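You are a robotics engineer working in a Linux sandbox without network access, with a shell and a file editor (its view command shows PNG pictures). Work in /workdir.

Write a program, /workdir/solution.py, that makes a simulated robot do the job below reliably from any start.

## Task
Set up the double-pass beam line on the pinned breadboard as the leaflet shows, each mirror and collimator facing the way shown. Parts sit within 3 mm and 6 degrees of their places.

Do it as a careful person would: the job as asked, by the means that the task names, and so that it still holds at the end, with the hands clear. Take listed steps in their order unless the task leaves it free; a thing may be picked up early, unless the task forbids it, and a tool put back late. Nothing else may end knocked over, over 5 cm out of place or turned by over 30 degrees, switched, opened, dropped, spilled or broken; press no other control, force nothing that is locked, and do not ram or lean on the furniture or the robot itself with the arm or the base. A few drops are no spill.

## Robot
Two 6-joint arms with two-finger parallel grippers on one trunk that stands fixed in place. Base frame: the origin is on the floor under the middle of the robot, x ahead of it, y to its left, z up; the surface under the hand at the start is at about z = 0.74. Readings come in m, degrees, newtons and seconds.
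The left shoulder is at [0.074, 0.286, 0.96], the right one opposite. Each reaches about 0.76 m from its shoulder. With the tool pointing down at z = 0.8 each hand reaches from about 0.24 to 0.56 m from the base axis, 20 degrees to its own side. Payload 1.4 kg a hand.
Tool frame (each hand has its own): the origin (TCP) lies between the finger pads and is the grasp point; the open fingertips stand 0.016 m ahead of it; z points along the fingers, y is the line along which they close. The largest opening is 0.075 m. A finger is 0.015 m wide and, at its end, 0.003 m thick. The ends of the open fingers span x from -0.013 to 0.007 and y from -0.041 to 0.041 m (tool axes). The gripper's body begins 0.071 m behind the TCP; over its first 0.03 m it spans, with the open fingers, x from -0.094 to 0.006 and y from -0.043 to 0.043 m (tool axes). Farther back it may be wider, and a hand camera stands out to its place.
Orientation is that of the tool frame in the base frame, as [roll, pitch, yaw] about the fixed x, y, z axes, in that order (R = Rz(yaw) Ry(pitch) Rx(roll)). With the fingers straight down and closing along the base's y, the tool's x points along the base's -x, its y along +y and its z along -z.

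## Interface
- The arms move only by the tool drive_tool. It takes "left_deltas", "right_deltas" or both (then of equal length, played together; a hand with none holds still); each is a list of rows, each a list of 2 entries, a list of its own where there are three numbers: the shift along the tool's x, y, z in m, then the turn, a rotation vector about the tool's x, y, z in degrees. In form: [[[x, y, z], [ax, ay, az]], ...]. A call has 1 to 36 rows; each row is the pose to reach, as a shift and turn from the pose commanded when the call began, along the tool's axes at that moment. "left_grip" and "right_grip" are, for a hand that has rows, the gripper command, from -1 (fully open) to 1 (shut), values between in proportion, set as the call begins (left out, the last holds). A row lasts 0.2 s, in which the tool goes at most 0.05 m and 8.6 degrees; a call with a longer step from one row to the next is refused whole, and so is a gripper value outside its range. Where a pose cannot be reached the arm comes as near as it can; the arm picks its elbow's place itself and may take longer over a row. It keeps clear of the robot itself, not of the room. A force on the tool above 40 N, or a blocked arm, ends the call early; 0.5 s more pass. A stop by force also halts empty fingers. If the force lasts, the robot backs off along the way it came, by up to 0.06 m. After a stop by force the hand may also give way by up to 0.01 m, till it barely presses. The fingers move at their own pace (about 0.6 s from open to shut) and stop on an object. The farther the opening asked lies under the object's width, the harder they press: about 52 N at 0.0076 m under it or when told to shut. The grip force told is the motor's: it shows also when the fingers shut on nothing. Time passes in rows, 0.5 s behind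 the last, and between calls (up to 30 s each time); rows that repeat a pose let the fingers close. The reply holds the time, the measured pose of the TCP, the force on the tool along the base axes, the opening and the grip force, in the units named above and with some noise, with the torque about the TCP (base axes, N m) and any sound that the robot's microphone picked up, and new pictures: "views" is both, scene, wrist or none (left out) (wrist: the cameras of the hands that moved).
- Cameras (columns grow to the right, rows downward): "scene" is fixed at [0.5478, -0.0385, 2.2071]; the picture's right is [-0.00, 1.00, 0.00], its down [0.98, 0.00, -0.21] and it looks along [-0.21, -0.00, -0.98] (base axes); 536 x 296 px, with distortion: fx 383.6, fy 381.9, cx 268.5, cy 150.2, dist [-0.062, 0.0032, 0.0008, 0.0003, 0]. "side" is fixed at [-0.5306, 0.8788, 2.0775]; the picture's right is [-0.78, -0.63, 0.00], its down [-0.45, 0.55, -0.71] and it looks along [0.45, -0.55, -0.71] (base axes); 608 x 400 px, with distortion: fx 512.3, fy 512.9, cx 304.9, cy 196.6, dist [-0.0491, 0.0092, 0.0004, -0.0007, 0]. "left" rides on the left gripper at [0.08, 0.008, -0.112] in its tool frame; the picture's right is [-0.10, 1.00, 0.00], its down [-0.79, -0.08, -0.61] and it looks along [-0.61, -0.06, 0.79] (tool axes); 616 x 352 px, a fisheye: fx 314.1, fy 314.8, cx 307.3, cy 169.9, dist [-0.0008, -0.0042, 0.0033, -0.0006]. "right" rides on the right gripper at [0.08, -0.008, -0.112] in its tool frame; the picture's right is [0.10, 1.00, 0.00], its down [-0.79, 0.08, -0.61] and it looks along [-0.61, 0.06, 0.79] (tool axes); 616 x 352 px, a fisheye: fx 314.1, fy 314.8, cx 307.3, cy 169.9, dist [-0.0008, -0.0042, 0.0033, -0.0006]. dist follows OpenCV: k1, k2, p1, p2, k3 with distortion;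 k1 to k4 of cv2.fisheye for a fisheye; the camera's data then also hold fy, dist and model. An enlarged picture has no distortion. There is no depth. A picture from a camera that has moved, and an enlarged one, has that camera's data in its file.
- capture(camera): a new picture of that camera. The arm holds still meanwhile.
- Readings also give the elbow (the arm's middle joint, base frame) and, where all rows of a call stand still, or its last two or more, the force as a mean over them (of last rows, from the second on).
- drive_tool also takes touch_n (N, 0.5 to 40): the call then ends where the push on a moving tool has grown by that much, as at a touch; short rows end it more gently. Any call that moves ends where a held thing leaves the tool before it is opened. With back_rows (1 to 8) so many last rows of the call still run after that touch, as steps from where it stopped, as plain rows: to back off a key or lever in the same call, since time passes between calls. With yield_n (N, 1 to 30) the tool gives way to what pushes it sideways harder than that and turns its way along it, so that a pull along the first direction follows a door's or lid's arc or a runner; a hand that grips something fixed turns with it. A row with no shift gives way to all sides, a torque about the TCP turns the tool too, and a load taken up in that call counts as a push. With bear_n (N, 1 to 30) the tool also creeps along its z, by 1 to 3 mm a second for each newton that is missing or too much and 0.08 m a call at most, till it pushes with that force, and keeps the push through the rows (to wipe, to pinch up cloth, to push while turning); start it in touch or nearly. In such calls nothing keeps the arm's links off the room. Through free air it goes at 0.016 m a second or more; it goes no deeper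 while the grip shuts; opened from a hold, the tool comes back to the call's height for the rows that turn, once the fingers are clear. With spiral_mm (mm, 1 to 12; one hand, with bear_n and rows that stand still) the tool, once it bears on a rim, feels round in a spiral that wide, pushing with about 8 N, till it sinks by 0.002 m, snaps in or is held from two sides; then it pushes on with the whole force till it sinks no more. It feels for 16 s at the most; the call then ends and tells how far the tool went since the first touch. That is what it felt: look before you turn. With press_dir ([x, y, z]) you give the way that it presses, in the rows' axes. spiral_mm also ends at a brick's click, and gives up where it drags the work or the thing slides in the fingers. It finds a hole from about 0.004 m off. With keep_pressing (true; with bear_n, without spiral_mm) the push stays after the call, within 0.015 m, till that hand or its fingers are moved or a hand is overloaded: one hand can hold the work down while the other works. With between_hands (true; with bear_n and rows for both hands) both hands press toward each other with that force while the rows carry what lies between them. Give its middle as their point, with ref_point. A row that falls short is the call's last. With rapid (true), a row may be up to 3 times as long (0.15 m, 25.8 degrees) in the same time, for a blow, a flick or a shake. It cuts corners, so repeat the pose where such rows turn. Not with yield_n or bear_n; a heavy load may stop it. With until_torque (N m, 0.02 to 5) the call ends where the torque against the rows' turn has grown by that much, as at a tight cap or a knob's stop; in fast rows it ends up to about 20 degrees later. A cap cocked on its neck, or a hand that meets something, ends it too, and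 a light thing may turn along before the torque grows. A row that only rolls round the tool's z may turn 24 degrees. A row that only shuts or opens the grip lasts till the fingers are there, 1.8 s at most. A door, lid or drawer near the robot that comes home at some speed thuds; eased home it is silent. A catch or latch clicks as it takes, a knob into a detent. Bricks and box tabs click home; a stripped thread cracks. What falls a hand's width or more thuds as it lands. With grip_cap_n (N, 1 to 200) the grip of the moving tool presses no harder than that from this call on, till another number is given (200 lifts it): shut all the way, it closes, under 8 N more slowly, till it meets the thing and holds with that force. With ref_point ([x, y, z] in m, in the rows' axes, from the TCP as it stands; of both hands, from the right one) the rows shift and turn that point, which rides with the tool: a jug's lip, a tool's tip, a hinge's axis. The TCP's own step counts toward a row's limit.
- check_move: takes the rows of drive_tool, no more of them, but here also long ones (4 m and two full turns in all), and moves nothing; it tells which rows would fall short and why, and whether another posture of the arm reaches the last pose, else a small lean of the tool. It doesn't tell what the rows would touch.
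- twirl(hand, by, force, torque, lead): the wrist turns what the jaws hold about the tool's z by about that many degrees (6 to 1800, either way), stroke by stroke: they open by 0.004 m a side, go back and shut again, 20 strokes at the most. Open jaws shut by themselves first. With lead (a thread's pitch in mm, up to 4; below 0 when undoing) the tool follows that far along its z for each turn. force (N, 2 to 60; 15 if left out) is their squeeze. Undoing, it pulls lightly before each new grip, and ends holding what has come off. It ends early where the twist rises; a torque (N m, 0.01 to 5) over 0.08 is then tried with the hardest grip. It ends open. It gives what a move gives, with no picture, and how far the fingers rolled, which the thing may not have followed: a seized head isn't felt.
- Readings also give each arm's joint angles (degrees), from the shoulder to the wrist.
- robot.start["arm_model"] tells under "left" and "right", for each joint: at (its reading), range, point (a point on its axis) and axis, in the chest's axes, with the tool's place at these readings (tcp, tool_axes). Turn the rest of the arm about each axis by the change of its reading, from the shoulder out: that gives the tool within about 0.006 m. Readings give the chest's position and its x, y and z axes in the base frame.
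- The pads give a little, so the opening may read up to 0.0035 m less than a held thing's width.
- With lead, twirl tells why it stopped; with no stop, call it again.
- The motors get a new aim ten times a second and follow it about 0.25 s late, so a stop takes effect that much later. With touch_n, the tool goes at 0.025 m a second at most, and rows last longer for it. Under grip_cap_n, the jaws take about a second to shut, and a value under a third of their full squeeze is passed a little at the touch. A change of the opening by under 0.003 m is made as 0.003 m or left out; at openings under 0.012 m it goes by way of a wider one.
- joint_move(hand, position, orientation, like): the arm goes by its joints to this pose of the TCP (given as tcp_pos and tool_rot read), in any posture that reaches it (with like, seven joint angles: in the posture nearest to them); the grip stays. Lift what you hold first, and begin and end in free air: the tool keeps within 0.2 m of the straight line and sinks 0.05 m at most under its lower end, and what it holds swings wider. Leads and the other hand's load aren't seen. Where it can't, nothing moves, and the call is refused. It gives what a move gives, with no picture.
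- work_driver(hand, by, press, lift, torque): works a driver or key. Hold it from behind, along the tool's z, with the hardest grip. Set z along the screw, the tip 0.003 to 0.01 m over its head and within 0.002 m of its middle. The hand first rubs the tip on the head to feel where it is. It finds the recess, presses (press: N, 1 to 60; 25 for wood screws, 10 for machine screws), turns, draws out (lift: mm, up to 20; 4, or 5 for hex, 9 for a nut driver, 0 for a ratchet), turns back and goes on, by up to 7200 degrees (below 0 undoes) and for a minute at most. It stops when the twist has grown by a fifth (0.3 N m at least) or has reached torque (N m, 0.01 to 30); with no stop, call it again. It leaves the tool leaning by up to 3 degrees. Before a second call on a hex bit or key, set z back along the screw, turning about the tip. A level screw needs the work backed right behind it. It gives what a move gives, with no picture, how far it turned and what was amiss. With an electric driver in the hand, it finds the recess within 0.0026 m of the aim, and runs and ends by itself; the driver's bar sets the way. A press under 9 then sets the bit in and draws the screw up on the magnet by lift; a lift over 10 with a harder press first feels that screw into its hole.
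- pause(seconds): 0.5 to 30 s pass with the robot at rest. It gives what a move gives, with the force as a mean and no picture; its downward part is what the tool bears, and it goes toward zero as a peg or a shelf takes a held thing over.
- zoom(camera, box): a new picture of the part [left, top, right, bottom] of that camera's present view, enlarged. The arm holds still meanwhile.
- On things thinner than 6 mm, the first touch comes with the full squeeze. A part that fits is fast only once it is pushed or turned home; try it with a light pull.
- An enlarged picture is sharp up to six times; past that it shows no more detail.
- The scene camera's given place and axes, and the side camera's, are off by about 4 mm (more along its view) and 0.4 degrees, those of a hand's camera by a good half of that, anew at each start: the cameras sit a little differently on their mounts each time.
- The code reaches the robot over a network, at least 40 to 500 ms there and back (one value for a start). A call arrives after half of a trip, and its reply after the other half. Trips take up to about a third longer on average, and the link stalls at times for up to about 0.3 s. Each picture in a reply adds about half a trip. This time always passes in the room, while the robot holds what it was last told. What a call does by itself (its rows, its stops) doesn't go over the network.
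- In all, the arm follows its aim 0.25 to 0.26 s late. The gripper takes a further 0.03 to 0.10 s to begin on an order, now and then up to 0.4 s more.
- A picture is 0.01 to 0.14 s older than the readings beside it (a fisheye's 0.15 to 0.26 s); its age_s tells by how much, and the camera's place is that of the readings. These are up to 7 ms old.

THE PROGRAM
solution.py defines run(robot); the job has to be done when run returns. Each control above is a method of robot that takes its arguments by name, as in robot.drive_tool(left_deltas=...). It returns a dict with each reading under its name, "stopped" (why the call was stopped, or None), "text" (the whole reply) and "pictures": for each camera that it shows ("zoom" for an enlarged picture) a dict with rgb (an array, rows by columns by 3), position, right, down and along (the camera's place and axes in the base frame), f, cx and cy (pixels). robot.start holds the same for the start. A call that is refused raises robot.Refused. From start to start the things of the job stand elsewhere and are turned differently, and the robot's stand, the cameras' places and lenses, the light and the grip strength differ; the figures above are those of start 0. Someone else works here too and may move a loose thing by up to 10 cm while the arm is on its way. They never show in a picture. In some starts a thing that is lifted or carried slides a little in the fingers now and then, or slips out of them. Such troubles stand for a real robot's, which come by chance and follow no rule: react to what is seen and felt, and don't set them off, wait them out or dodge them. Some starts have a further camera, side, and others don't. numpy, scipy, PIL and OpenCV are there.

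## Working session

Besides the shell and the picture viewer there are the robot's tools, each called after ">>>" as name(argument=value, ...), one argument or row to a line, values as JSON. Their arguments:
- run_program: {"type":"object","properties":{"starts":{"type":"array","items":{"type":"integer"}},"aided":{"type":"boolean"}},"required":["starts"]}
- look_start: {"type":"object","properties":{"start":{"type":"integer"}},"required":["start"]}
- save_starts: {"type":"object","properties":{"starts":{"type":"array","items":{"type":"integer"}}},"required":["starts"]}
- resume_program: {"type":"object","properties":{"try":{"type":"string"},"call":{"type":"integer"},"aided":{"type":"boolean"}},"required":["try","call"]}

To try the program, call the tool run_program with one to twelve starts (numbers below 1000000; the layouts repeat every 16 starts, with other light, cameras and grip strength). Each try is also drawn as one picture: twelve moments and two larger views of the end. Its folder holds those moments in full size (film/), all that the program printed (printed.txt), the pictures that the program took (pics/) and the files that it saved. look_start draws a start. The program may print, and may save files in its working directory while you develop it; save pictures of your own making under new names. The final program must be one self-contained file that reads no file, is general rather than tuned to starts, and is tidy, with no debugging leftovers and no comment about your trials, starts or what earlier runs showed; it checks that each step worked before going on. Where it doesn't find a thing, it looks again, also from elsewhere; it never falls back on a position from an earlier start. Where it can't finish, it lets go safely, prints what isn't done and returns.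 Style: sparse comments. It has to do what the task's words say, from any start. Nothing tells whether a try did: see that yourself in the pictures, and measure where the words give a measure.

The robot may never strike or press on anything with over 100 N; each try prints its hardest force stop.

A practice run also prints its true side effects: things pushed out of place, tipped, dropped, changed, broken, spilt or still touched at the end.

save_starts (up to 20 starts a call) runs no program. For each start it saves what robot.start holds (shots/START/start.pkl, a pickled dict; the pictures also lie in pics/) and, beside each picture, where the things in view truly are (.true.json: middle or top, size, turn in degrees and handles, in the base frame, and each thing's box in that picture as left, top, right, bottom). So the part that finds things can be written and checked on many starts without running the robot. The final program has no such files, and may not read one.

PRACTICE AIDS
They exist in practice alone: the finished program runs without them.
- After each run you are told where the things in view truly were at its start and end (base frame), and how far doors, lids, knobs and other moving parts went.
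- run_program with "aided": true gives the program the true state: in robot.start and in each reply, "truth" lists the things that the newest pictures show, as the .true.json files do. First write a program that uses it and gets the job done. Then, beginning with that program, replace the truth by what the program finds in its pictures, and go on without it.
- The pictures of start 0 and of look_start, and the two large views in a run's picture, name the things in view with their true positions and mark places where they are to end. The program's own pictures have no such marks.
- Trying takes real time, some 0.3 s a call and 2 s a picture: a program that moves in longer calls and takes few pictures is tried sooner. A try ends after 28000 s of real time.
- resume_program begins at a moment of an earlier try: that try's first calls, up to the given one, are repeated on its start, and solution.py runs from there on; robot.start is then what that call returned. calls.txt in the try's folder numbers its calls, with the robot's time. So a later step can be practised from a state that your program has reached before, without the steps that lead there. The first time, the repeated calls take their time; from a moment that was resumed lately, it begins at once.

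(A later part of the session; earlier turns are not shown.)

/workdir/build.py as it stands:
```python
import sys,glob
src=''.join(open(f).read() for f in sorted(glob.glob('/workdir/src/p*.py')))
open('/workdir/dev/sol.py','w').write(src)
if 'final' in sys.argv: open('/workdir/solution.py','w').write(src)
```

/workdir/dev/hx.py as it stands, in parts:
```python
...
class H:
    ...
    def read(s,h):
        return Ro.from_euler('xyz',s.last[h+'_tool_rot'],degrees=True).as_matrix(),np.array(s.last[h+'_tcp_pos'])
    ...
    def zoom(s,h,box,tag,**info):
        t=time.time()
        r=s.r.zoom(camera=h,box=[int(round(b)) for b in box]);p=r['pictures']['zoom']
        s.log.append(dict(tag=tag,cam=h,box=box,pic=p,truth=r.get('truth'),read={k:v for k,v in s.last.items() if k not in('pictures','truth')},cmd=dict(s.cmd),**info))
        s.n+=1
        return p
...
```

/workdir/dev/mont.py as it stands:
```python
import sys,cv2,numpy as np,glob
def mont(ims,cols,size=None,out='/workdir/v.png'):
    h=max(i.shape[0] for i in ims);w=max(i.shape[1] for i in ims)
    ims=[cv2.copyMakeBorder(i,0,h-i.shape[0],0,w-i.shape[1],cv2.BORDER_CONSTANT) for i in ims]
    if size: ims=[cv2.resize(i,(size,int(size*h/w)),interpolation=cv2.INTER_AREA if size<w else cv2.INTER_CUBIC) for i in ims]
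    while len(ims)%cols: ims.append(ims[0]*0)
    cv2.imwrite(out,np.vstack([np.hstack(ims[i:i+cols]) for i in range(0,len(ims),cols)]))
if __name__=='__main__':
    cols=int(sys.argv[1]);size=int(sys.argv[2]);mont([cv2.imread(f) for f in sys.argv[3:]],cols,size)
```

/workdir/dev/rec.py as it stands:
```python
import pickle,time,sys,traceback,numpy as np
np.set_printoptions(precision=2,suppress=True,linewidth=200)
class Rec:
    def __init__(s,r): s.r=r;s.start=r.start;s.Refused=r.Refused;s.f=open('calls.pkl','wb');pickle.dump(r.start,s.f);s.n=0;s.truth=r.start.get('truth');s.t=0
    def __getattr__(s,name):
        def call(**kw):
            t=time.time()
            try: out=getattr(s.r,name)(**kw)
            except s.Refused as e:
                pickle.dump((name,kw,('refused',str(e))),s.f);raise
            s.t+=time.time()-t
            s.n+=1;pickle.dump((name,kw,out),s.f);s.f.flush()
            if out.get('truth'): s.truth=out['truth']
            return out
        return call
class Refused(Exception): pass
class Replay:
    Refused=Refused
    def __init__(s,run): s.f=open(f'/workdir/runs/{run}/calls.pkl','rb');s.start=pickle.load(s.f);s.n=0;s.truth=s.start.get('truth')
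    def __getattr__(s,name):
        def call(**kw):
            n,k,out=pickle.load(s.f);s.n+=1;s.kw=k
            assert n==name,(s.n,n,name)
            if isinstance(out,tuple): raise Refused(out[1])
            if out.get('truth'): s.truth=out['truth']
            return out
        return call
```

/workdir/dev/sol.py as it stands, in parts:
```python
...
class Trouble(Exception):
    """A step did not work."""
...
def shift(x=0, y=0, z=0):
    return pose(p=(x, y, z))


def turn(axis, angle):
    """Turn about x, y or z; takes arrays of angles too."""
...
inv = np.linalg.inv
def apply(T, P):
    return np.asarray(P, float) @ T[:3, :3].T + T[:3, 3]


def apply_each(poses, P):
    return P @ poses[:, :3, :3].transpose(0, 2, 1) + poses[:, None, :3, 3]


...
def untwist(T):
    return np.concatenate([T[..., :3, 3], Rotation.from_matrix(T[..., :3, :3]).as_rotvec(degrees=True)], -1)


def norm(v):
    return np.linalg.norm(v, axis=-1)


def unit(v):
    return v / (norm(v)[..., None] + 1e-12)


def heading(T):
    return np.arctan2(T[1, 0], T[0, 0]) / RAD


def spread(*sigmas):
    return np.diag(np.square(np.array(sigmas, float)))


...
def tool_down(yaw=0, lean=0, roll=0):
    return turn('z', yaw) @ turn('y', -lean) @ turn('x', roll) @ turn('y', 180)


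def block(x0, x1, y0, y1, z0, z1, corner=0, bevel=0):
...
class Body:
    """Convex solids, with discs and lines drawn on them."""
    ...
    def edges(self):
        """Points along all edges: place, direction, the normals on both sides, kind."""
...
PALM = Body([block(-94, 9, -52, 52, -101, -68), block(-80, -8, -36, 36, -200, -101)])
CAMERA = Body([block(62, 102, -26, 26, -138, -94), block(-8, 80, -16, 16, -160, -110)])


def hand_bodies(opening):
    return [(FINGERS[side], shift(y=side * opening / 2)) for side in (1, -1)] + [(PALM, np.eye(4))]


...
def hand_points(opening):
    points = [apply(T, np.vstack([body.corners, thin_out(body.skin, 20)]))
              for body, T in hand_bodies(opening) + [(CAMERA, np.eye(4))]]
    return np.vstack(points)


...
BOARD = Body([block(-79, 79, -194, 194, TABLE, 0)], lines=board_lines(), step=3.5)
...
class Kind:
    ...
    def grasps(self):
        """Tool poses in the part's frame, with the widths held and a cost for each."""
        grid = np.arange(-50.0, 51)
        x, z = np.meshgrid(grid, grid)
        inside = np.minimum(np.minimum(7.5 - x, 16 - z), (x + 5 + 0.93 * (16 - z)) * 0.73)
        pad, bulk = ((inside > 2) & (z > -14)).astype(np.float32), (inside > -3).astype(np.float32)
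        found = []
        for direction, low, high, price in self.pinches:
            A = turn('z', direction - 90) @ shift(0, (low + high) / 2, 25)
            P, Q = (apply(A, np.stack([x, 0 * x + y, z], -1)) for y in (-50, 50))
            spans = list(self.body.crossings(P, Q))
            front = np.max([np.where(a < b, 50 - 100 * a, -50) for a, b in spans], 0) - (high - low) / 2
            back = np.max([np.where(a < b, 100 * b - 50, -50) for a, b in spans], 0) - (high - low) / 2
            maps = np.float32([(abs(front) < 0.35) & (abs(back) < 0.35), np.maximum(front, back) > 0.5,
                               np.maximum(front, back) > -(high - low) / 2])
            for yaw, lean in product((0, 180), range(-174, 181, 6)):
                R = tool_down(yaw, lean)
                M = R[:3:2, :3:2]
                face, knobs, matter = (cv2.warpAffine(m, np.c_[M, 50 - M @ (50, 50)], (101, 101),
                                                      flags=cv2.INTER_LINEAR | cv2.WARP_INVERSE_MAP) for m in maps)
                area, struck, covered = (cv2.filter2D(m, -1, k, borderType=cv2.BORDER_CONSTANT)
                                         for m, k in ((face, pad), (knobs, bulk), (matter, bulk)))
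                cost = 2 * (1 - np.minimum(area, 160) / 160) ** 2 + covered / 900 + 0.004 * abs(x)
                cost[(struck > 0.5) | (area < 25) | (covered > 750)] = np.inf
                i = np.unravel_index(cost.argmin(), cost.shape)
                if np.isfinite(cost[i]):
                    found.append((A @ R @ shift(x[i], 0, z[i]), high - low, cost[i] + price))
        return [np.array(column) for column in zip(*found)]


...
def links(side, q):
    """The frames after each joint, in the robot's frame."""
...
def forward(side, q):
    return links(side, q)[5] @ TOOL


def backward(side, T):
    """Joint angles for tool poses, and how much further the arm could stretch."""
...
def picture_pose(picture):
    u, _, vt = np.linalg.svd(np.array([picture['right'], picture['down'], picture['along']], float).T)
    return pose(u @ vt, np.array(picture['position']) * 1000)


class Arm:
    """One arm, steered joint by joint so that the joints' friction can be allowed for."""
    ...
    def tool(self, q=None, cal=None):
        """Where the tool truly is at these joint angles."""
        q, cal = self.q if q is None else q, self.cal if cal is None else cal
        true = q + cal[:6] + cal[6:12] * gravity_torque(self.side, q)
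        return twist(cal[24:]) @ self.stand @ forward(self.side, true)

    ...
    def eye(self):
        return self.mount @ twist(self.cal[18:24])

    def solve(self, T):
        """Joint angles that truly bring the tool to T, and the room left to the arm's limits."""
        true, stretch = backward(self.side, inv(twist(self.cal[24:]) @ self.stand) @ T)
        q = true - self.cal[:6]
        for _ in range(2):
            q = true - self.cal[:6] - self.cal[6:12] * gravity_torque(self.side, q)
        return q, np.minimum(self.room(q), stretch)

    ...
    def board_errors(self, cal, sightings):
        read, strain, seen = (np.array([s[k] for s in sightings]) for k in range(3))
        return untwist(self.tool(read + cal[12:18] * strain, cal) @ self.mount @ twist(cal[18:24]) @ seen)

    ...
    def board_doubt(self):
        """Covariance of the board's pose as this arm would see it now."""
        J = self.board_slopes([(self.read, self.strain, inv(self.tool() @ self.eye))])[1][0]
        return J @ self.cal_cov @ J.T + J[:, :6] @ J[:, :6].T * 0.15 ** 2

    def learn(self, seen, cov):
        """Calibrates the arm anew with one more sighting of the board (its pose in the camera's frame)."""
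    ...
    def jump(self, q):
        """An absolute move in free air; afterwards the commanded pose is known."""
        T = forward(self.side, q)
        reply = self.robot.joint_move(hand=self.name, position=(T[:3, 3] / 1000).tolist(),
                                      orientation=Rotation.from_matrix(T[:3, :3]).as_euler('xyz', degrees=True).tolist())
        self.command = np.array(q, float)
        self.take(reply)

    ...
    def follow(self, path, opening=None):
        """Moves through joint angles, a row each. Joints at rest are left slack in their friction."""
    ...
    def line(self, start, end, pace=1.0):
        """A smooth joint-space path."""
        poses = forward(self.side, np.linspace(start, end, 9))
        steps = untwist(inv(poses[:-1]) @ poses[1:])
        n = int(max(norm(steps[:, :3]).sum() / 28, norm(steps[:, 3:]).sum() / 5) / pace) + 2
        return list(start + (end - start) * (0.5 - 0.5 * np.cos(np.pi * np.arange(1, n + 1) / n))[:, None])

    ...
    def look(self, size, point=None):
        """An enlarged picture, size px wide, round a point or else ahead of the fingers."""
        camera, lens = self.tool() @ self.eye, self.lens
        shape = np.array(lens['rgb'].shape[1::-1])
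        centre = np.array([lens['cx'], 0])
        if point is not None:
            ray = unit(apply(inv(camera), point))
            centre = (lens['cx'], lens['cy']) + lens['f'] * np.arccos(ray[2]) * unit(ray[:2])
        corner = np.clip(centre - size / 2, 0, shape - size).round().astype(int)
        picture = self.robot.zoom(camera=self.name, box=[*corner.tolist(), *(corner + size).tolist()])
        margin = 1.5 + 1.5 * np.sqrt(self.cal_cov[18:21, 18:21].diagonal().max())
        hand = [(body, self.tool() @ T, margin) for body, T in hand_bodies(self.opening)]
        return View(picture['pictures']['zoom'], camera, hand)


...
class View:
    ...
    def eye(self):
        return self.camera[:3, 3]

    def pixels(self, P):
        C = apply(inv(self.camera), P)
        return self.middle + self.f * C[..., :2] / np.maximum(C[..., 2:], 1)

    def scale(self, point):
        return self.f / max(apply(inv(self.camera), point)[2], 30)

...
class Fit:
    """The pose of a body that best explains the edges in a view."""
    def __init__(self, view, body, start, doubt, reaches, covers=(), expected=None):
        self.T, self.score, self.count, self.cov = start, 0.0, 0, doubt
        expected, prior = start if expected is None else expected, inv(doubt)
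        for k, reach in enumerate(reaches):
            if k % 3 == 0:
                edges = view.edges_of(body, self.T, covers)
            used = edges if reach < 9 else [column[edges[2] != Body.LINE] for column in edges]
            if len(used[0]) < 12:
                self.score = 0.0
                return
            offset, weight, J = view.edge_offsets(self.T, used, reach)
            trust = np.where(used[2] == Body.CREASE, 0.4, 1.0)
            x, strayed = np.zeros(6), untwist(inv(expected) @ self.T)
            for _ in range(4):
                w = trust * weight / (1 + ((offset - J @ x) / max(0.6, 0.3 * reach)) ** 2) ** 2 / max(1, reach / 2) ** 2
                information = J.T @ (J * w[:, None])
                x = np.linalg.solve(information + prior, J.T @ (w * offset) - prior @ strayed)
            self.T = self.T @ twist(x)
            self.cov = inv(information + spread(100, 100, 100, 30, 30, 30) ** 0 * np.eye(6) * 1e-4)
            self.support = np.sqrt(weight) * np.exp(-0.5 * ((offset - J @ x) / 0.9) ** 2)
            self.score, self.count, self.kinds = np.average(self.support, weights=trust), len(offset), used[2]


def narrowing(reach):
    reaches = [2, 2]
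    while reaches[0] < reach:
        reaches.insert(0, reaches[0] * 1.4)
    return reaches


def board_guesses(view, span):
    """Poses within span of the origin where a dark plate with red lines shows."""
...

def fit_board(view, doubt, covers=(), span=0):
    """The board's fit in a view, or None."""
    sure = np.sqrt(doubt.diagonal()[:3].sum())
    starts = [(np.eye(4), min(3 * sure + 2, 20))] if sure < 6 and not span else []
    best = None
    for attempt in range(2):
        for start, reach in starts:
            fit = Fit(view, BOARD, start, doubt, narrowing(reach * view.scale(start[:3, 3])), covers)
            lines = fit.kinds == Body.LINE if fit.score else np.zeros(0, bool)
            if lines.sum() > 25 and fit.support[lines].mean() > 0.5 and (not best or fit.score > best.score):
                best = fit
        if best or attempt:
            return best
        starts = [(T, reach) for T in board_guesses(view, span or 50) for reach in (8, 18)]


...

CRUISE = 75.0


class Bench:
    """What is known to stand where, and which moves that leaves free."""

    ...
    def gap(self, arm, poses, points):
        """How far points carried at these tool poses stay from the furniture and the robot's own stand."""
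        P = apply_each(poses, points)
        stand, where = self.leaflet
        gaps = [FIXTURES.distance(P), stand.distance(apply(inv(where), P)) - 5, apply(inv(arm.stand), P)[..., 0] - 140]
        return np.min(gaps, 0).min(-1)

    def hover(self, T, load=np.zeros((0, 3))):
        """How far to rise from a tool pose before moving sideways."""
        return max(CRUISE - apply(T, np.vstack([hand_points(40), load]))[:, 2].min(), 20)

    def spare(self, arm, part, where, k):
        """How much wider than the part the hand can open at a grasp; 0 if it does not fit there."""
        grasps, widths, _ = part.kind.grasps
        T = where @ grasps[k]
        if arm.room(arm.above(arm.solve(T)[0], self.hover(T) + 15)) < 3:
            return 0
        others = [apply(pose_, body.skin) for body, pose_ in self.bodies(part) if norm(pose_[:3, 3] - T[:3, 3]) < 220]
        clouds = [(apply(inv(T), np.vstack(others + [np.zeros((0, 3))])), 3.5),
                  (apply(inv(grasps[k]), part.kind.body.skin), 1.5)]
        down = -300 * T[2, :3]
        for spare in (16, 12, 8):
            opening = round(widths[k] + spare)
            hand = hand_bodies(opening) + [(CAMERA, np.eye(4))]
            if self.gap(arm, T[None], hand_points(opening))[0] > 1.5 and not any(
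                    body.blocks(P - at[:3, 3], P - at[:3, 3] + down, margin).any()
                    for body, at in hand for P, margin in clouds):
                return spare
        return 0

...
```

View /workdir/v.png

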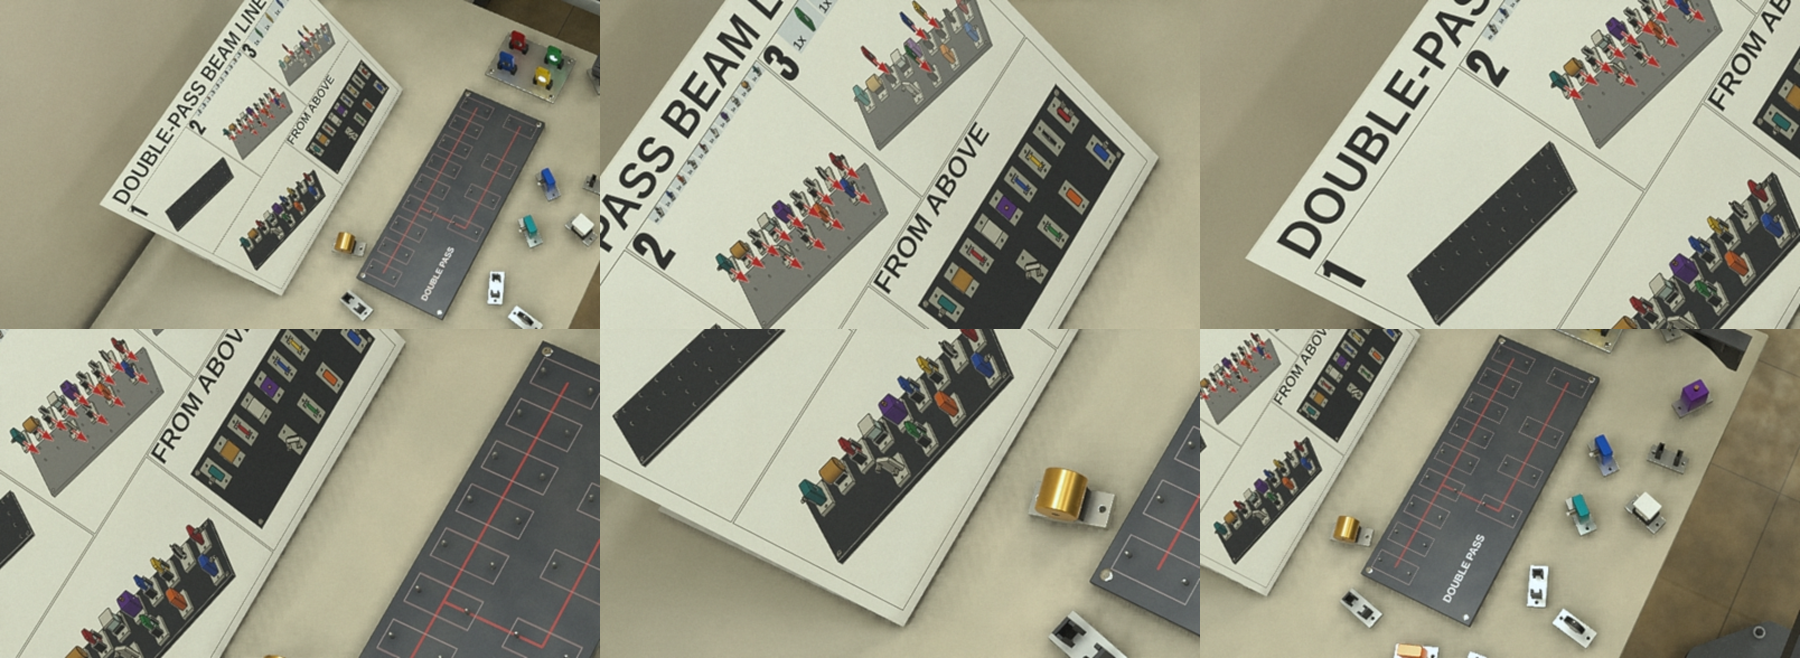

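```bash
cd /workdir && python3 - <<'E'
import re
def sub(f,a,b):
    s=open(f).read();assert s.count(a)==1,(f,a,s.count(a));open(f,'w').write(s.replace(a,b))
f='src/p2_models.py'
sub(f,"""        pad, bulk = ((inside > 2) & (z > -14)).astype(np.float32), (inside > -3).astype(np.float32)
""","""        pad, bulk = np.float32([(inside > 2) & (z > -14), inside > -3])
        depth = bulk * np.float32(1 + np.maximum(2 - z, 0) ** 2 / 30)
""")
sub(f,"(matter, bulk)))","(matter, depth)))")
sub(f,"(covered > 750)","(covered > 1200)")
sub(f,"""CAMERA = Body([block(62, 102, -26, 26, -138, -94), block(-8, 80, -16, 16, -160, -110)])
""","""CAMERA = Body([block(62, 102, -26, 26, -138, -94), block(-8, 80, -16, 16, -160, -110)])
LIMBS = [Body([block(-45, 45, -45, 45, -45, 300)]), Body([block(-45, 280, -45, 45, -35, 105)]),
         Body([block(-45, 110, -45, 45, -60, 60)])]
""")
f='src/p4_vision.py'
sub(f,"""            used = edges if reach < 9 else [column[edges[2] != Body.LINE] for column in edges]
""","""            fine = ((edges[2] == Body.LINE) & (reach > 9)) | ((edges[2] == Body.CREASE) & (reach > 6))
            used = [column[~fine] for column in edges]
""")
sub(f,"inv(information + spread(100, 100, 100, 30, 30, 30) ** 0 * np.eye(6) * 1e-4)","inv(information + np.eye(6) * 1e-4)")
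sub(f,"self.score, self.count, self.kinds = np.average(self.support, weights=trust), len(offset), used[2]","self.score, self.count, self.edges = np.average(self.support, weights=trust), len(offset), used")
s=open(f).read();s=s[:s.index('def fit_board')]+'''def fit_board(view, doubt, covers=()):
    """The board's fit in a view, or None."""
    def attempt(start, reach):
        fit = Fit(view, BOARD, start, doubt, narrowing(reach * view.scale(start[:3, 3])), covers)
        if not fit.score:
            return []
        _, directions, kinds = fit.edges
        lines = [fit.support[(kinds == Body.LINE) & (abs(directions[:, k]) > 0.9)] for k in (0, 1)]
        return [fit] if all(len(line) > 8 and line.mean() > 0.45 for line in lines) else []

    sure = np.sqrt(doubt.diagonal()[:3].sum())
    fits = attempt(np.eye(4), 2 * sure + 2) if sure < 6 else []
    if not fits or fits[0].score < 0.75:
        for start, reach in product(board_guesses(view, 50), (6, 14)):
            fits += attempt(start, reach)
    return max(fits, key=lambda fit: fit.score, default=None)


class Overhead:
    """The fixed camera above the bench."""

    def __init__(self, robot, arms):
        self.robot, self.arms, self.lens = robot, arms, robot.start['pictures']['scene']
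        self.stand = arms[0].stand

    def look(self, point, width):
        """An enlarged picture of a square of the bench."""
        C = apply(inv(self.stand @ picture_pose(self.lens)), point)
        shape = np.array(self.lens['rgb'].shape[1::-1])
        size = int(min(width * self.lens['f'] / C[2], *shape))
        centre = (self.lens['cx'], self.lens['cy']) + self.lens['f'] * C[:2] / C[2]
        corner = np.clip(centre - size / 2, 0, shape - size).round().astype(int)
        picture = self.robot.zoom(camera='scene', box=[*corner.tolist(), *(corner + size).tolist()])['pictures']['zoom']
        return View(picture, self.stand @ picture_pose(picture), [c for arm in self.arms for c in arm.covers(12)])


'''
open(f,'w').write(s)
f='src/p3_arm.py'
sub(f,"""        hand = [(body, self.tool() @ T, margin) for body, T in hand_bodies(self.opening)]
        return View(picture['pictures']['zoom'], camera, hand)
""","""        return View(picture['pictures']['zoom'], camera, self.covers(margin)[:3])

    def covers(self, margin):
        T = self.tool()
        limbs = zip(LIMBS, T @ inv(forward(self.side, self.q)) @ np.array(links(self.side, self.q)[1:4]))
        return [(body, T @ at, margin) for body, at in hand_bodies(self.opening) + [(CAMERA, np.eye(4))]] + [
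            (body, at, margin) for body, at in limbs]
""")
E
cat > src/p6_job.py <<'E'
# ---------------------------------------------------------------- the job

class Job:
    def __init__(self, robot):
        self.arms = [Arm(robot, name, shift(-500, 0, -750)) for name in ('right', 'left')]
        self.overhead, self.bench = Overhead(robot, self.arms), Bench(self.arms)
        self.active = None

    @staticmethod
    def rest_angles(arm):
        return backward(arm.side, shift(160, 570 * arm.side, 1000) @ tool_down(70 * arm.side))[0]

    def find_board(self):
        for arm in self.arms:
            arm.jump(self.rest_angles(arm))
        first = self.overhead.stand
        for guess in board_guesses(self.overhead.look((0, 0, 0), 950), 220):
            self.overhead.stand = inv(guess) @ first
            fit = fit_board(self.overhead.look((0, 0, 0), 470), spread(15, 15, 7, 0.4, 0.4, 3))
            if fit:
                self.overhead.stand = inv(fit.T) @ self.overhead.stand
                board = inv(self.overhead.stand)
                for arm in self.arms:
                    arm.stand = inv(shift(*board[:2, 3], 750) @ turn('z', heading(board)))
                return fit
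        raise Trouble('the breadboard was not found')
E
python3 build.py
cat > solution.py <<'E'
import sys; sys.path.insert(0,'/workdir/dev')
from rec import *
import sol
from sol import *
def run(robot):
    r=Rec(robot);j=Job(r);log=open('log.txt','w');t=time.time()
    f=j.find_board()
    print(f.score,f.count,untwist(inv(j.overhead.stand)),file=log)
    j.overhead.look((230,-20,80),620)
    for x in (-140,90):
        for y in (-255,-70,115,300): j.overhead.look((x,y,10),310)
    print('time',time.time()-t,r.t,file=log)
E
```

```text
(no output)
```

>>> run_program(
  starts=[2,9],
  aided=true,
)

```text
start 2: the program ran to its end; ended at 5 s after 13 calls; force stops 0; side effects: none; picture: runs/011_start2/film.png
truly, at the start (base frame, m): input collimator middle [0.701, 0.263, 0.763], turned -1.0 degrees; isolator middle [0.389, -0.033, 0.762], turned -32.0 degrees; splitter block middle [0.335, 0.172, 0.762], turned -156.0 degrees; modulator middle [0.396, -0.355, 0.766], turned 106.0 degrees; iris mount middle [0.356, 0.036, 0.767], turned -77.0 degrees; end mirror middle [0.436, 0.296, 0.763], turned 135.0 degrees; folding mirror middle [0.32, -0.216, 0.763], turned -137.0 degrees; shutter block middle [0.36, -0.136, 0.763], turned -42.0 degrees; output collimator middle [0.419, -0.243, 0.763], turned -153.0 degrees; slotted holder middle [0.446, 0.065, 0.757], turned -56.0 degrees; slotted holder middle [0.419, 0.217, 0.757], turned 58.0 degrees; slotted holder middle [0.399, 0.143, 0.757], turned 11.0 degrees; slotted holder middle [0.534, 0.336, 0.757], turned -2.0 degrees; half-wave plate middle [0.589, -0.324, 0.77], turned -90.0 degrees; framed lens middle [0.589, -0.276, 0.77], turned -90.0 degrees; quarter-wave plate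 middle [0.517, -0.276, 0.77], turned -90.0 degrees
truly, at the end (base frame, m): input collimator middle [0.701, 0.263, 0.763], turned -1.0 degrees; isolator middle [0.389, -0.033, 0.762], turned -32.0 degrees; splitter block middle [0.335, 0.172, 0.762], turned -156.0 degrees; modulator middle [0.396, -0.355, 0.766], turned 106.0 degrees; iris mount middle [0.356, 0.036, 0.767], turned -77.0 degrees; end mirror middle [0.436, 0.296, 0.763], turned 135.0 degrees; folding mirror middle [0.32, -0.216, 0.763], turned -137.0 degrees; shutter block middle [0.36, -0.136, 0.763], turned -42.0 degrees; output collimator middle [0.419, -0.243, 0.763], turned -153.0 degrees; slotted holder middle [0.446, 0.065, 0.757], turned -56.0 degrees; slotted holder middle [0.419, 0.217, 0.757], turned 58.0 degrees; slotted holder middle [0.399, 0.143, 0.757], turned 11.0 degrees; slotted holder middle [0.534, 0.336, 0.757], turned -2.0 degrees; half-wave plate middle [0.589, -0.324, 0.77], turned -90.0 degrees; framed lens middle [0.589, -0.276, 0.77], turned -90.0 degrees; quarter-wave plate middle [0.517, -0.276, 0.77], turned -90.0 degrees

start 9: the program ran to its end; ended at 5 s after 13 calls; force stops 0; side effects: none; picture: runs/011_start9/film.png
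truly, at the start (base frame, m): input collimator middle [0.765, 0.21, 0.763], turned 162.0 degrees; isolator middle [0.377, 0.077, 0.762], turned 84.0 degrees; splitter block middle [0.341, 0.196, 0.762], turned 39.0 degrees; modulator middle [0.681, -0.37, 0.766], turned 16.0 degrees; iris mount middle [0.38, -0.14, 0.767], turned -64.0 degrees; end mirror middle [0.499, 0.183, 0.763], turned 169.0 degrees; folding mirror middle [0.407, -0.373, 0.763], turned -156.0 degrees; shutter block middle [0.424, -0.08, 0.763], turned 69.0 degrees; output collimator middle [0.373, -0.296, 0.763], turned 62.0 degrees; slotted holder middle [0.456, 0.278, 0.757], turned 37.0 degrees; slotted holder middle [0.362, 0.282, 0.757], turned -123.0 degrees; slotted holder middle [0.586, 0.286, 0.757], turned -23.0 degrees; slotted holder middle [0.383, -0.225, 0.757], turned 140.0 degrees; half-wave plate middle [0.589, -0.374, 0.77], turned -90.0 degrees; framed lens middle [0.589, -0.326, 0.77], turned -90.0 degrees; quarter-wave plate middle [0.517, -0.326, 0.77], turned -90.0 degrees
truly, at the end (base frame, m): input collimator middle [0.765, 0.21, 0.763], turned 162.0 degrees; isolator middle [0.377, 0.077, 0.762], turned 84.0 degrees; splitter block middle [0.341, 0.196, 0.762], turned 39.0 degrees; modulator middle [0.681, -0.37, 0.766], turned 16.0 degrees; iris mount middle [0.38, -0.14, 0.767], turned -64.0 degrees; end mirror middle [0.499, 0.183, 0.763], turned 169.0 degrees; folding mirror middle [0.407, -0.373, 0.763], turned -156.0 degrees; shutter block middle [0.424, -0.08, 0.763], turned 69.0 degrees; output collimator middle [0.373, -0.296, 0.763], turned 62.0 degrees; slotted holder middle [0.456, 0.278, 0.757], turned 37.0 degrees; slotted holder middle [0.362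, 0.282, 0.757], turned -123.0 degrees; slotted holder middle [0.586, 0.286, 0.757], turned -23.0 degrees; slotted holder middle [0.383, -0.225, 0.757], turned 140.0 degrees; half-wave plate middle [0.589, -0.374, 0.77], turned -90.0 degrees; framed lens middle [0.589, -0.326, 0.77], turned -90.0 degrees; quarter-wave plate middle [0.517, -0.326, 0.77], turned -90.0 degrees
```

```bash
cd /workdir && cat runs/011_start*/log.txt; cat runs/011_start2/calls.txt; python3 dev/mont.py 6 330 runs/011_start2/pics/*zoom.png runs/011_start2/film/11* runs/011_start9/pics/*zoom.png runs/011_start9/film/11*; python3 -c "
import cv2;print(cv2.imread('runs/011_start2/pics/007_zoom.png').shape)"
```

```text
0.8114282951200158 1152 [550.22  -0.04 760.78   0.2   -0.03   0.16]
time 7.867182731628418 7.516056537628174
0.822731747677749 1152 [563.78 -48.14 749.58   0.46  -0.42   0.39]
time 7.578639507293701 7.240011930465698
1 1.2 s joint_move
2 2.5 s joint_move
3 2.7 s zoom
4 3.0 s zoom
5 3.4 s zoom
6 3.6 s zoom
7 3.8 s zoom
8 4.0 s zoom
9 4.2 s zoom
10 4.5 s zoom
11 4.7 s zoom
12 4.9 s zoom
13 5.1 s zoom
(294, 536, 3)
```

View /workdir/v.png

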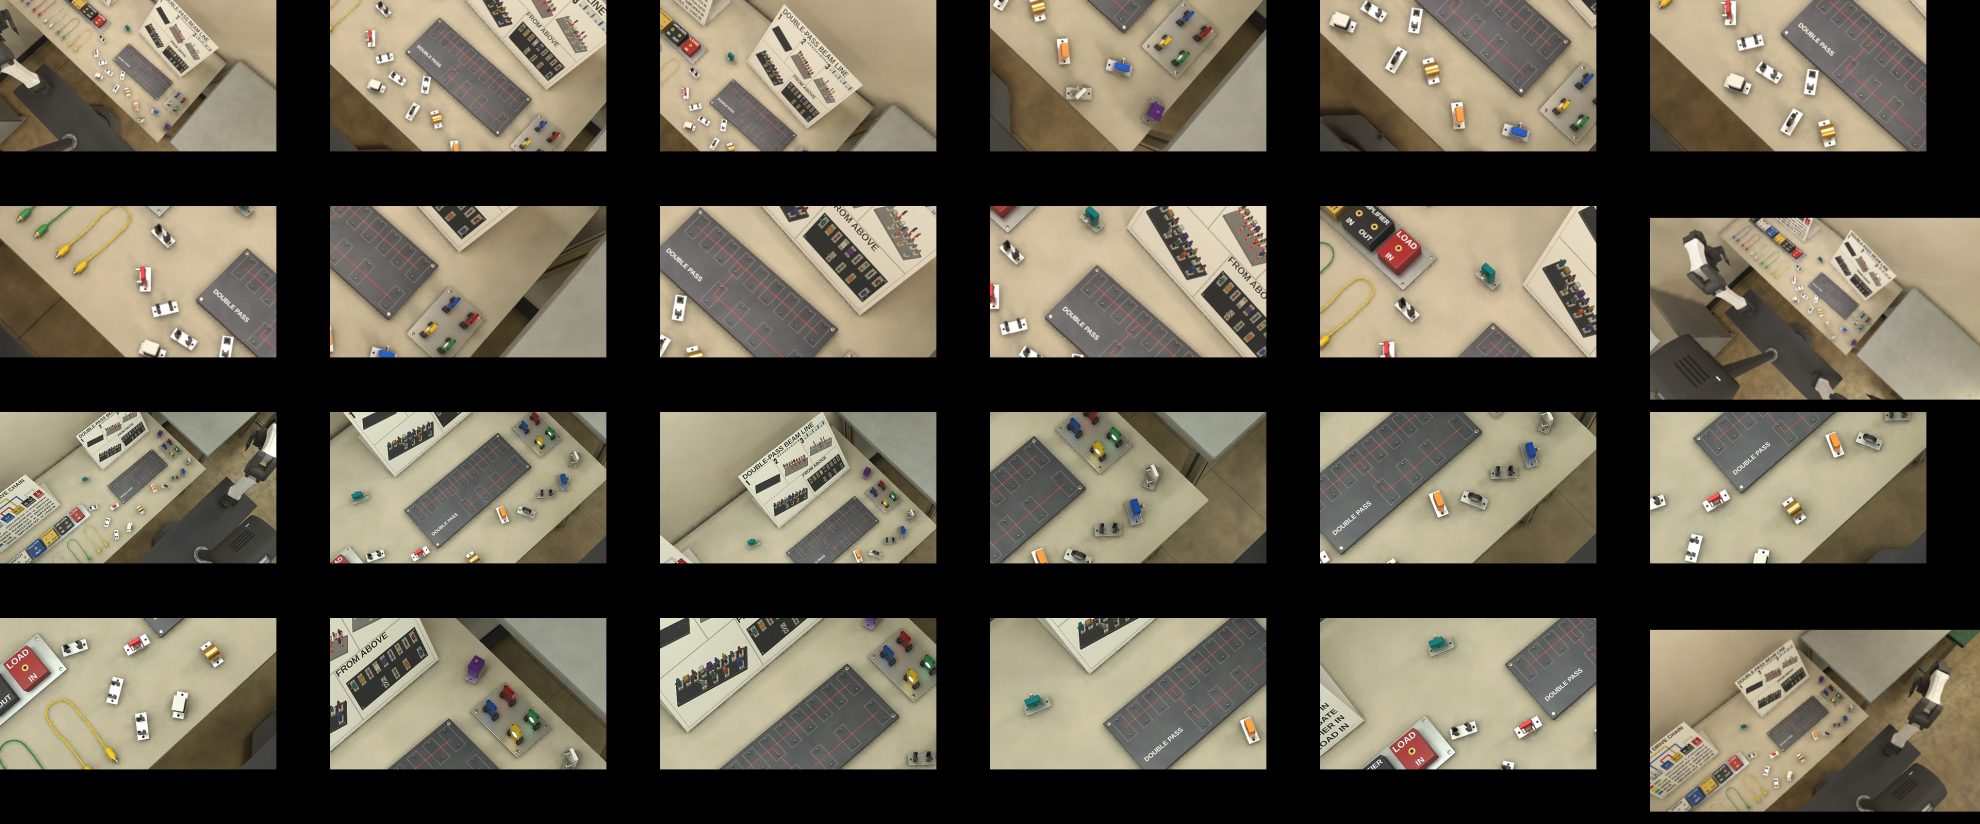

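```bash
cd /workdir && cat >> src/p6_job.py <<'E'

    def travel(self, arm, q, opening=None, load=NOTHING):
        """Goes to these joint angles, in a bow if the hand or its load would not stay clear otherwise."""
        if self.active not in (None, arm):
            self.park()
        self.active = arm
        points = np.vstack([hand_points(round(max(arm.opening, opening or 0))), load])
        path = np.array([arm.q] + arm.line(arm.q, q))
        swell = np.sin(np.pi * np.linspace(0, 1, len(path))) ** 2

        def margins(way):
            poses = arm.tool(way)
            return np.c_[apply_each(poses, points)[..., 2].min(1), self.bench.gap(arm, poses, points), arm.room(way)]

        extra = min(len(path), 20) * swell[:, None] * (1, 0.5, 0)
        needed = np.minimum(margins(path[[0, -1]]).min(0), (CRUISE, 20, 10)) - 3 + extra
        best = None
        for bow in BOWS:
            way = path + swell[:, None] * bow
            lack = (needed - margins(way)).max()
            if not best or lack < best[0]:
                best = (lack, way)
            if lack <= 0:
                break
        arm.follow(best[1][1:], opening)

    def park(self):
        if self.active:
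            self.travel(self.active, self.rest_angles(self.active))
        self.active = None

    def viewpoint(self, arm, target, distance, yaw, lean, roll=0):
        """Joint angles from which the target shows just ahead of the fingers, or None."""
        T = tool_down(yaw, lean, roll)
        ray = (T @ arm.eye)[:3, :3] @ unit(np.array([0, -0.25, 1]))
        T[:3, 3] = np.asarray(target) - distance * ray - (T @ arm.eye)[:3, 3]
        q, room = arm.solve(T)
        clear = apply(T, hand_points(0))[:, 2].min() > CRUISE + 20 and self.bench.gap(arm, T[None], hand_points(0))[0] > 25
        return q if clear and room > 20 else None

    def sight_board(self, arm, view, covers=()):
        """Fits the board, calibrates the arm with it and corrects the view."""
        fit = fit_board(view, arm.board_doubt(), self.bench.covers() + list(covers))
        if fit:
            arm.learn(inv(view.camera) @ fit.T, fit.cov)
            view.move(inv(fit.T))
        return fit

    def calibrate(self, arm):
        """Looks at the board from many postures, first from afar."""
        rng = np.random.default_rng(0)
        options = []
        for _ in range(600):
            target = (rng.uniform(-20, 20), rng.uniform(-130, 130), 0)
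            distance, yaw = rng.uniform(230, 370), rng.uniform(-100, 100)
            q = self.viewpoint(arm, target, distance, yaw, rng.uniform(-20, 35), rng.uniform(-20, 20))
            if q is not None:
                options.append((q, distance - 2 * abs(yaw)))
        options = np.array([q for q, ease in sorted(options, key=lambda o: -o[1])])
        chosen = [0]
        for _ in range(24):
            self.travel(arm, options[chosen[-1]], opening=0)
            self.sight_board(arm, arm.look(280))
            if len(arm.sightings) >= 12:
                return
            gaps = norm((options[:, None] - options[chosen]) * (1.5, 1.5, 1, 1, 1.5, 0.6)).min(1)
            chosen.append(int(gaps[:max(len(options) * len(chosen) // 4, 1)].argmax()))
        raise Trouble(f'the {arm.name} arm does not see the breadboard well enough')
E
python3 - <<'E'
def sub(f,a,b):
    s=open(f).read();assert s.count(a)==1,(f,a,s.count(a));open(f,'w').write(s.replace(a,b))
sub('src/p5_plan.py',"CRUISE = 75.0\n","""CRUISE = 75.0
NOTHING = np.zeros((0, 3))
BOWS = sorted((np.array([0, -a, b, c, 0, 0]) for a in (0, 3, 7, 12, 20, 30) for b in (-12, -5, 0, 8, 20)
               for c in (-10, 0, 12)), key=norm)
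""")
sub('src/p5_plan.py',"load=np.zeros((0, 3))","load=NOTHING")
sub('src/p5_plan.py',"[np.zeros((0, 3))]","[NOTHING]")
sub('src/p4_vision.py',"    def pixels(self, P):","""    def move(self, T):
        self.camera, self.hand = T @ self.camera, [(body, T @ at, margin) for body, at, margin in self.hand]

    def pixels(self, P):""")
sub('src/p4_vision.py',"""        size = int(min(width * self.lens['f'] / C[2], *shape))
""","""        size = (shape * min(width * self.lens['f'] / C[2] / shape[1], 1)).astype(int)
""")
E
cat > dev/sub.py <<'E'
def sub(f,a,b):
    f='/workdir/src/'+[n for n in __import__('os').listdir('/workdir/src') if n.startswith(f)][0]
    s=open(f).read();assert s.count(a)==1,(f,a,s.count(a));open(f,'w').write(s.replace(a,b))
def cut(f,a,b,new):
    f='/workdir/src/'+[n for n in __import__('os').listdir('/workdir/src') if n.startswith(f)][0]
    s=open(f).read();assert s.count(a)==1,(f,a,s.count(a));i=s.index(a);j=s.index(b,i+1) if b else len(s);open(f,'w').write(s[:i]+new+s[j:])
E
python3 build.py
cat > solution.py <<'E'
import sys; sys.path.insert(0,'/workdir/dev')
from rec import *
import sol
from sol import *
def run(robot):
    r=Rec(robot);j=Job(r);log=open('log.txt','w');t=time.time()
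    f=j.find_board()
    print(f.score,f.count,untwist(inv(j.overhead.stand)),file=log)
    L=j.overhead.lens;cam=j.overhead.stand@picture_pose(L);H,W=L['rgb'].shape[:2]
    P=np.array([(x,y,z) for x in range(-280,361,20) for y in range(-400,441,20) for z in(-10,)]+[(300,y,250) for y in range(-340,300,20)]+[(230,y,130) for y in range(-340,300,20)])
    C=apply(inv(cam),P);n=C[:,:2]/C[:,2:];u=np.array([L['cx'],L['cy']])+L['f']*n*(1+L['dist'][0]*(n*n).sum(1))[:,None]
    h=H//6;w=W//6;cells=np.unique(np.floor(u/(w-8,h-8)).astype(int),axis=0);tiles=[]
    for c in cells:
        o=np.clip(c*(w-8,h-8)-4,0,(W-w,H-h));tiles.append(robot.zoom(camera='scene',box=[*o.tolist(),*(o+(w,h)).tolist()])['pictures']['zoom'])
    pickle.dump((tiles,j.overhead.stand,[a.read for a in j.arms]),open('tiles.pkl','wb'))
    sb=j.sight_board
    def sight(arm,view):
        f=sb(arm,view);print(r.n,arm.name,arm.q,(untwist(f.T),round(f.score,2),f.count) if f else None,file=log,flush=True);return f
    j.sight_board=sight
    for arm in j.arms:
        j.calibrate(arm);print(arm.cal,'\n',arm.board_errors(arm.cal,arm.sightings).std(0),file=log)
    j.park()
    print('time',time.time()-t,r.t,len(tiles),file=log)
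E
```

```text
(no output)
```

>>> run_program(
  starts=[2,9],
  aided=true,
)

```text
start 2: the program ran to its end; ended at 172 s after 78 calls; force stops 0; side effects: none; picture: runs/012_start2/film.png
truly, at the start (base frame, m): input collimator middle [0.701, 0.263, 0.763], turned -1.0 degrees; isolator middle [0.389, -0.033, 0.762], turned -32.0 degrees; splitter block middle [0.335, 0.172, 0.762], turned -156.0 degrees; modulator middle [0.396, -0.355, 0.766], turned 106.0 degrees; iris mount middle [0.356, 0.036, 0.767], turned -77.0 degrees; end mirror middle [0.436, 0.296, 0.763], turned 135.0 degrees; folding mirror middle [0.32, -0.216, 0.763], turned -137.0 degrees; shutter block middle [0.36, -0.136, 0.763], turned -42.0 degrees; output collimator middle [0.419, -0.243, 0.763], turned -153.0 degrees; slotted holder middle [0.446, 0.065, 0.757], turned -56.0 degrees; slotted holder middle [0.419, 0.217, 0.757], turned 58.0 degrees; slotted holder middle [0.399, 0.143, 0.757], turned 11.0 degrees; slotted holder middle [0.534, 0.336, 0.757], turned -2.0 degrees; half-wave plate middle [0.589, -0.324, 0.77], turned -90.0 degrees; framed lens middle [0.589, -0.276, 0.77], turned -90.0 degrees; quarter-wave plate middle [0.517, -0.276, 0.77], turned -90.0 degrees
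truly, at the end (base frame, m): input collimator middle [0.701, 0.263, 0.763], turned -1.0 degrees; isolator middle [0.389, -0.033, 0.762], turned -32.0 degrees; splitter block middle [0.335, 0.172, 0.762], turned -156.0 degrees; modulator middle [0.396, -0.355, 0.766], turned 106.0 degrees; iris mount middle [0.356, 0.036, 0.767], turned -77.0 degrees; end mirror middle [0.436, 0.296, 0.763], turned 135.0 degrees; folding mirror middle [0.32, -0.216, 0.763], turned -137.0 degrees; shutter block middle [0.36, -0.136, 0.763], turned -42.0 degrees; output collimator middle [0.419, -0.243, 0.763], turned -153.0 degrees; slotted holder middle [0.446, 0.065, 0.757], turned -56.0 degrees; slotted holder middle [0.419, 0.217, 0.757], turned 58.0 degrees; slotted holder middle [0.399, 0.143, 0.757], turned 11.0 degrees; slotted holder middle [0.534, 0.336, 0.757], turned -2.0 degrees; half-wave plate middle [0.589, -0.324, 0.77], turned -90.0 degrees; framed lens middle [0.589, -0.276, 0.77], turned -90.0 degrees; quarter-wave plate middle [0.517, -0.276, 0.77], turned -90.0 degrees

start 9: the program ran to its end; ended at 170 s after 81 calls; force stops 0; side effects: none; picture: runs/012_start9/film.png
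truly, at the start (base frame, m): input collimator middle [0.765, 0.21, 0.763], turned 162.0 degrees; isolator middle [0.377, 0.077, 0.762], turned 84.0 degrees; splitter block middle [0.341, 0.196, 0.762], turned 39.0 degrees; modulator middle [0.681, -0.37, 0.766], turned 16.0 degrees; iris mount middle [0.38, -0.14, 0.767], turned -64.0 degrees; end mirror middle [0.499, 0.183, 0.763], turned 169.0 degrees; folding mirror middle [0.407, -0.373, 0.763], turned -156.0 degrees; shutter block middle [0.424, -0.08, 0.763], turned 69.0 degrees; output collimator middle [0.373, -0.296, 0.763], turned 62.0 degrees; slotted holder middle [0.456, 0.278, 0.757], turned 37.0 degrees; slotted holder middle [0.362, 0.282, 0.757], turned -123.0 degrees; slotted holder middle [0.586, 0.286, 0.757], turned -23.0 degrees; slotted holder middle [0.383, -0.225, 0.757], turned 140.0 degrees; half-wave plate middle [0.589, -0.374, 0.77], turned -90.0 degrees; framed lens middle [0.589, -0.326, 0.77], turned -90.0 degrees; quarter-wave plate middle [0.517, -0.326, 0.77], turned -90.0 degrees
truly, at the end (base frame, m): input collimator middle [0.765, 0.21, 0.763], turned 162.0 degrees; isolator middle [0.377, 0.077, 0.762], turned 84.0 degrees; splitter block middle [0.341, 0.196, 0.762], turned 39.0 degrees; modulator middle [0.681, -0.37, 0.766], turned 16.0 degrees; iris mount middle [0.38, -0.14, 0.767], turned -64.0 degrees; end mirror middle [0.499, 0.183, 0.763], turned 169.0 degrees; folding mirror middle [0.407, -0.373, 0.763], turned -156.0 degrees; shutter block middle [0.424, -0.08, 0.763], turned 69.0 degrees; output collimator middle [0.373, -0.296, 0.763], turned 62.0 degrees; slotted holder middle [0.456, 0.278, 0.757], turned 37.0 degrees; slotted holder middle [0.362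, 0.282, 0.757], turned -123.0 degrees; slotted holder middle [0.586, 0.286, 0.757], turned -23.0 degrees; slotted holder middle [0.383, -0.225, 0.757], turned 140.0 degrees; half-wave plate middle [0.589, -0.374, 0.77], turned -90.0 degrees; framed lens middle [0.589, -0.326, 0.77], turned -90.0 degrees; quarter-wave plate middle [0.517, -0.326, 0.77], turned -90.0 degrees
```

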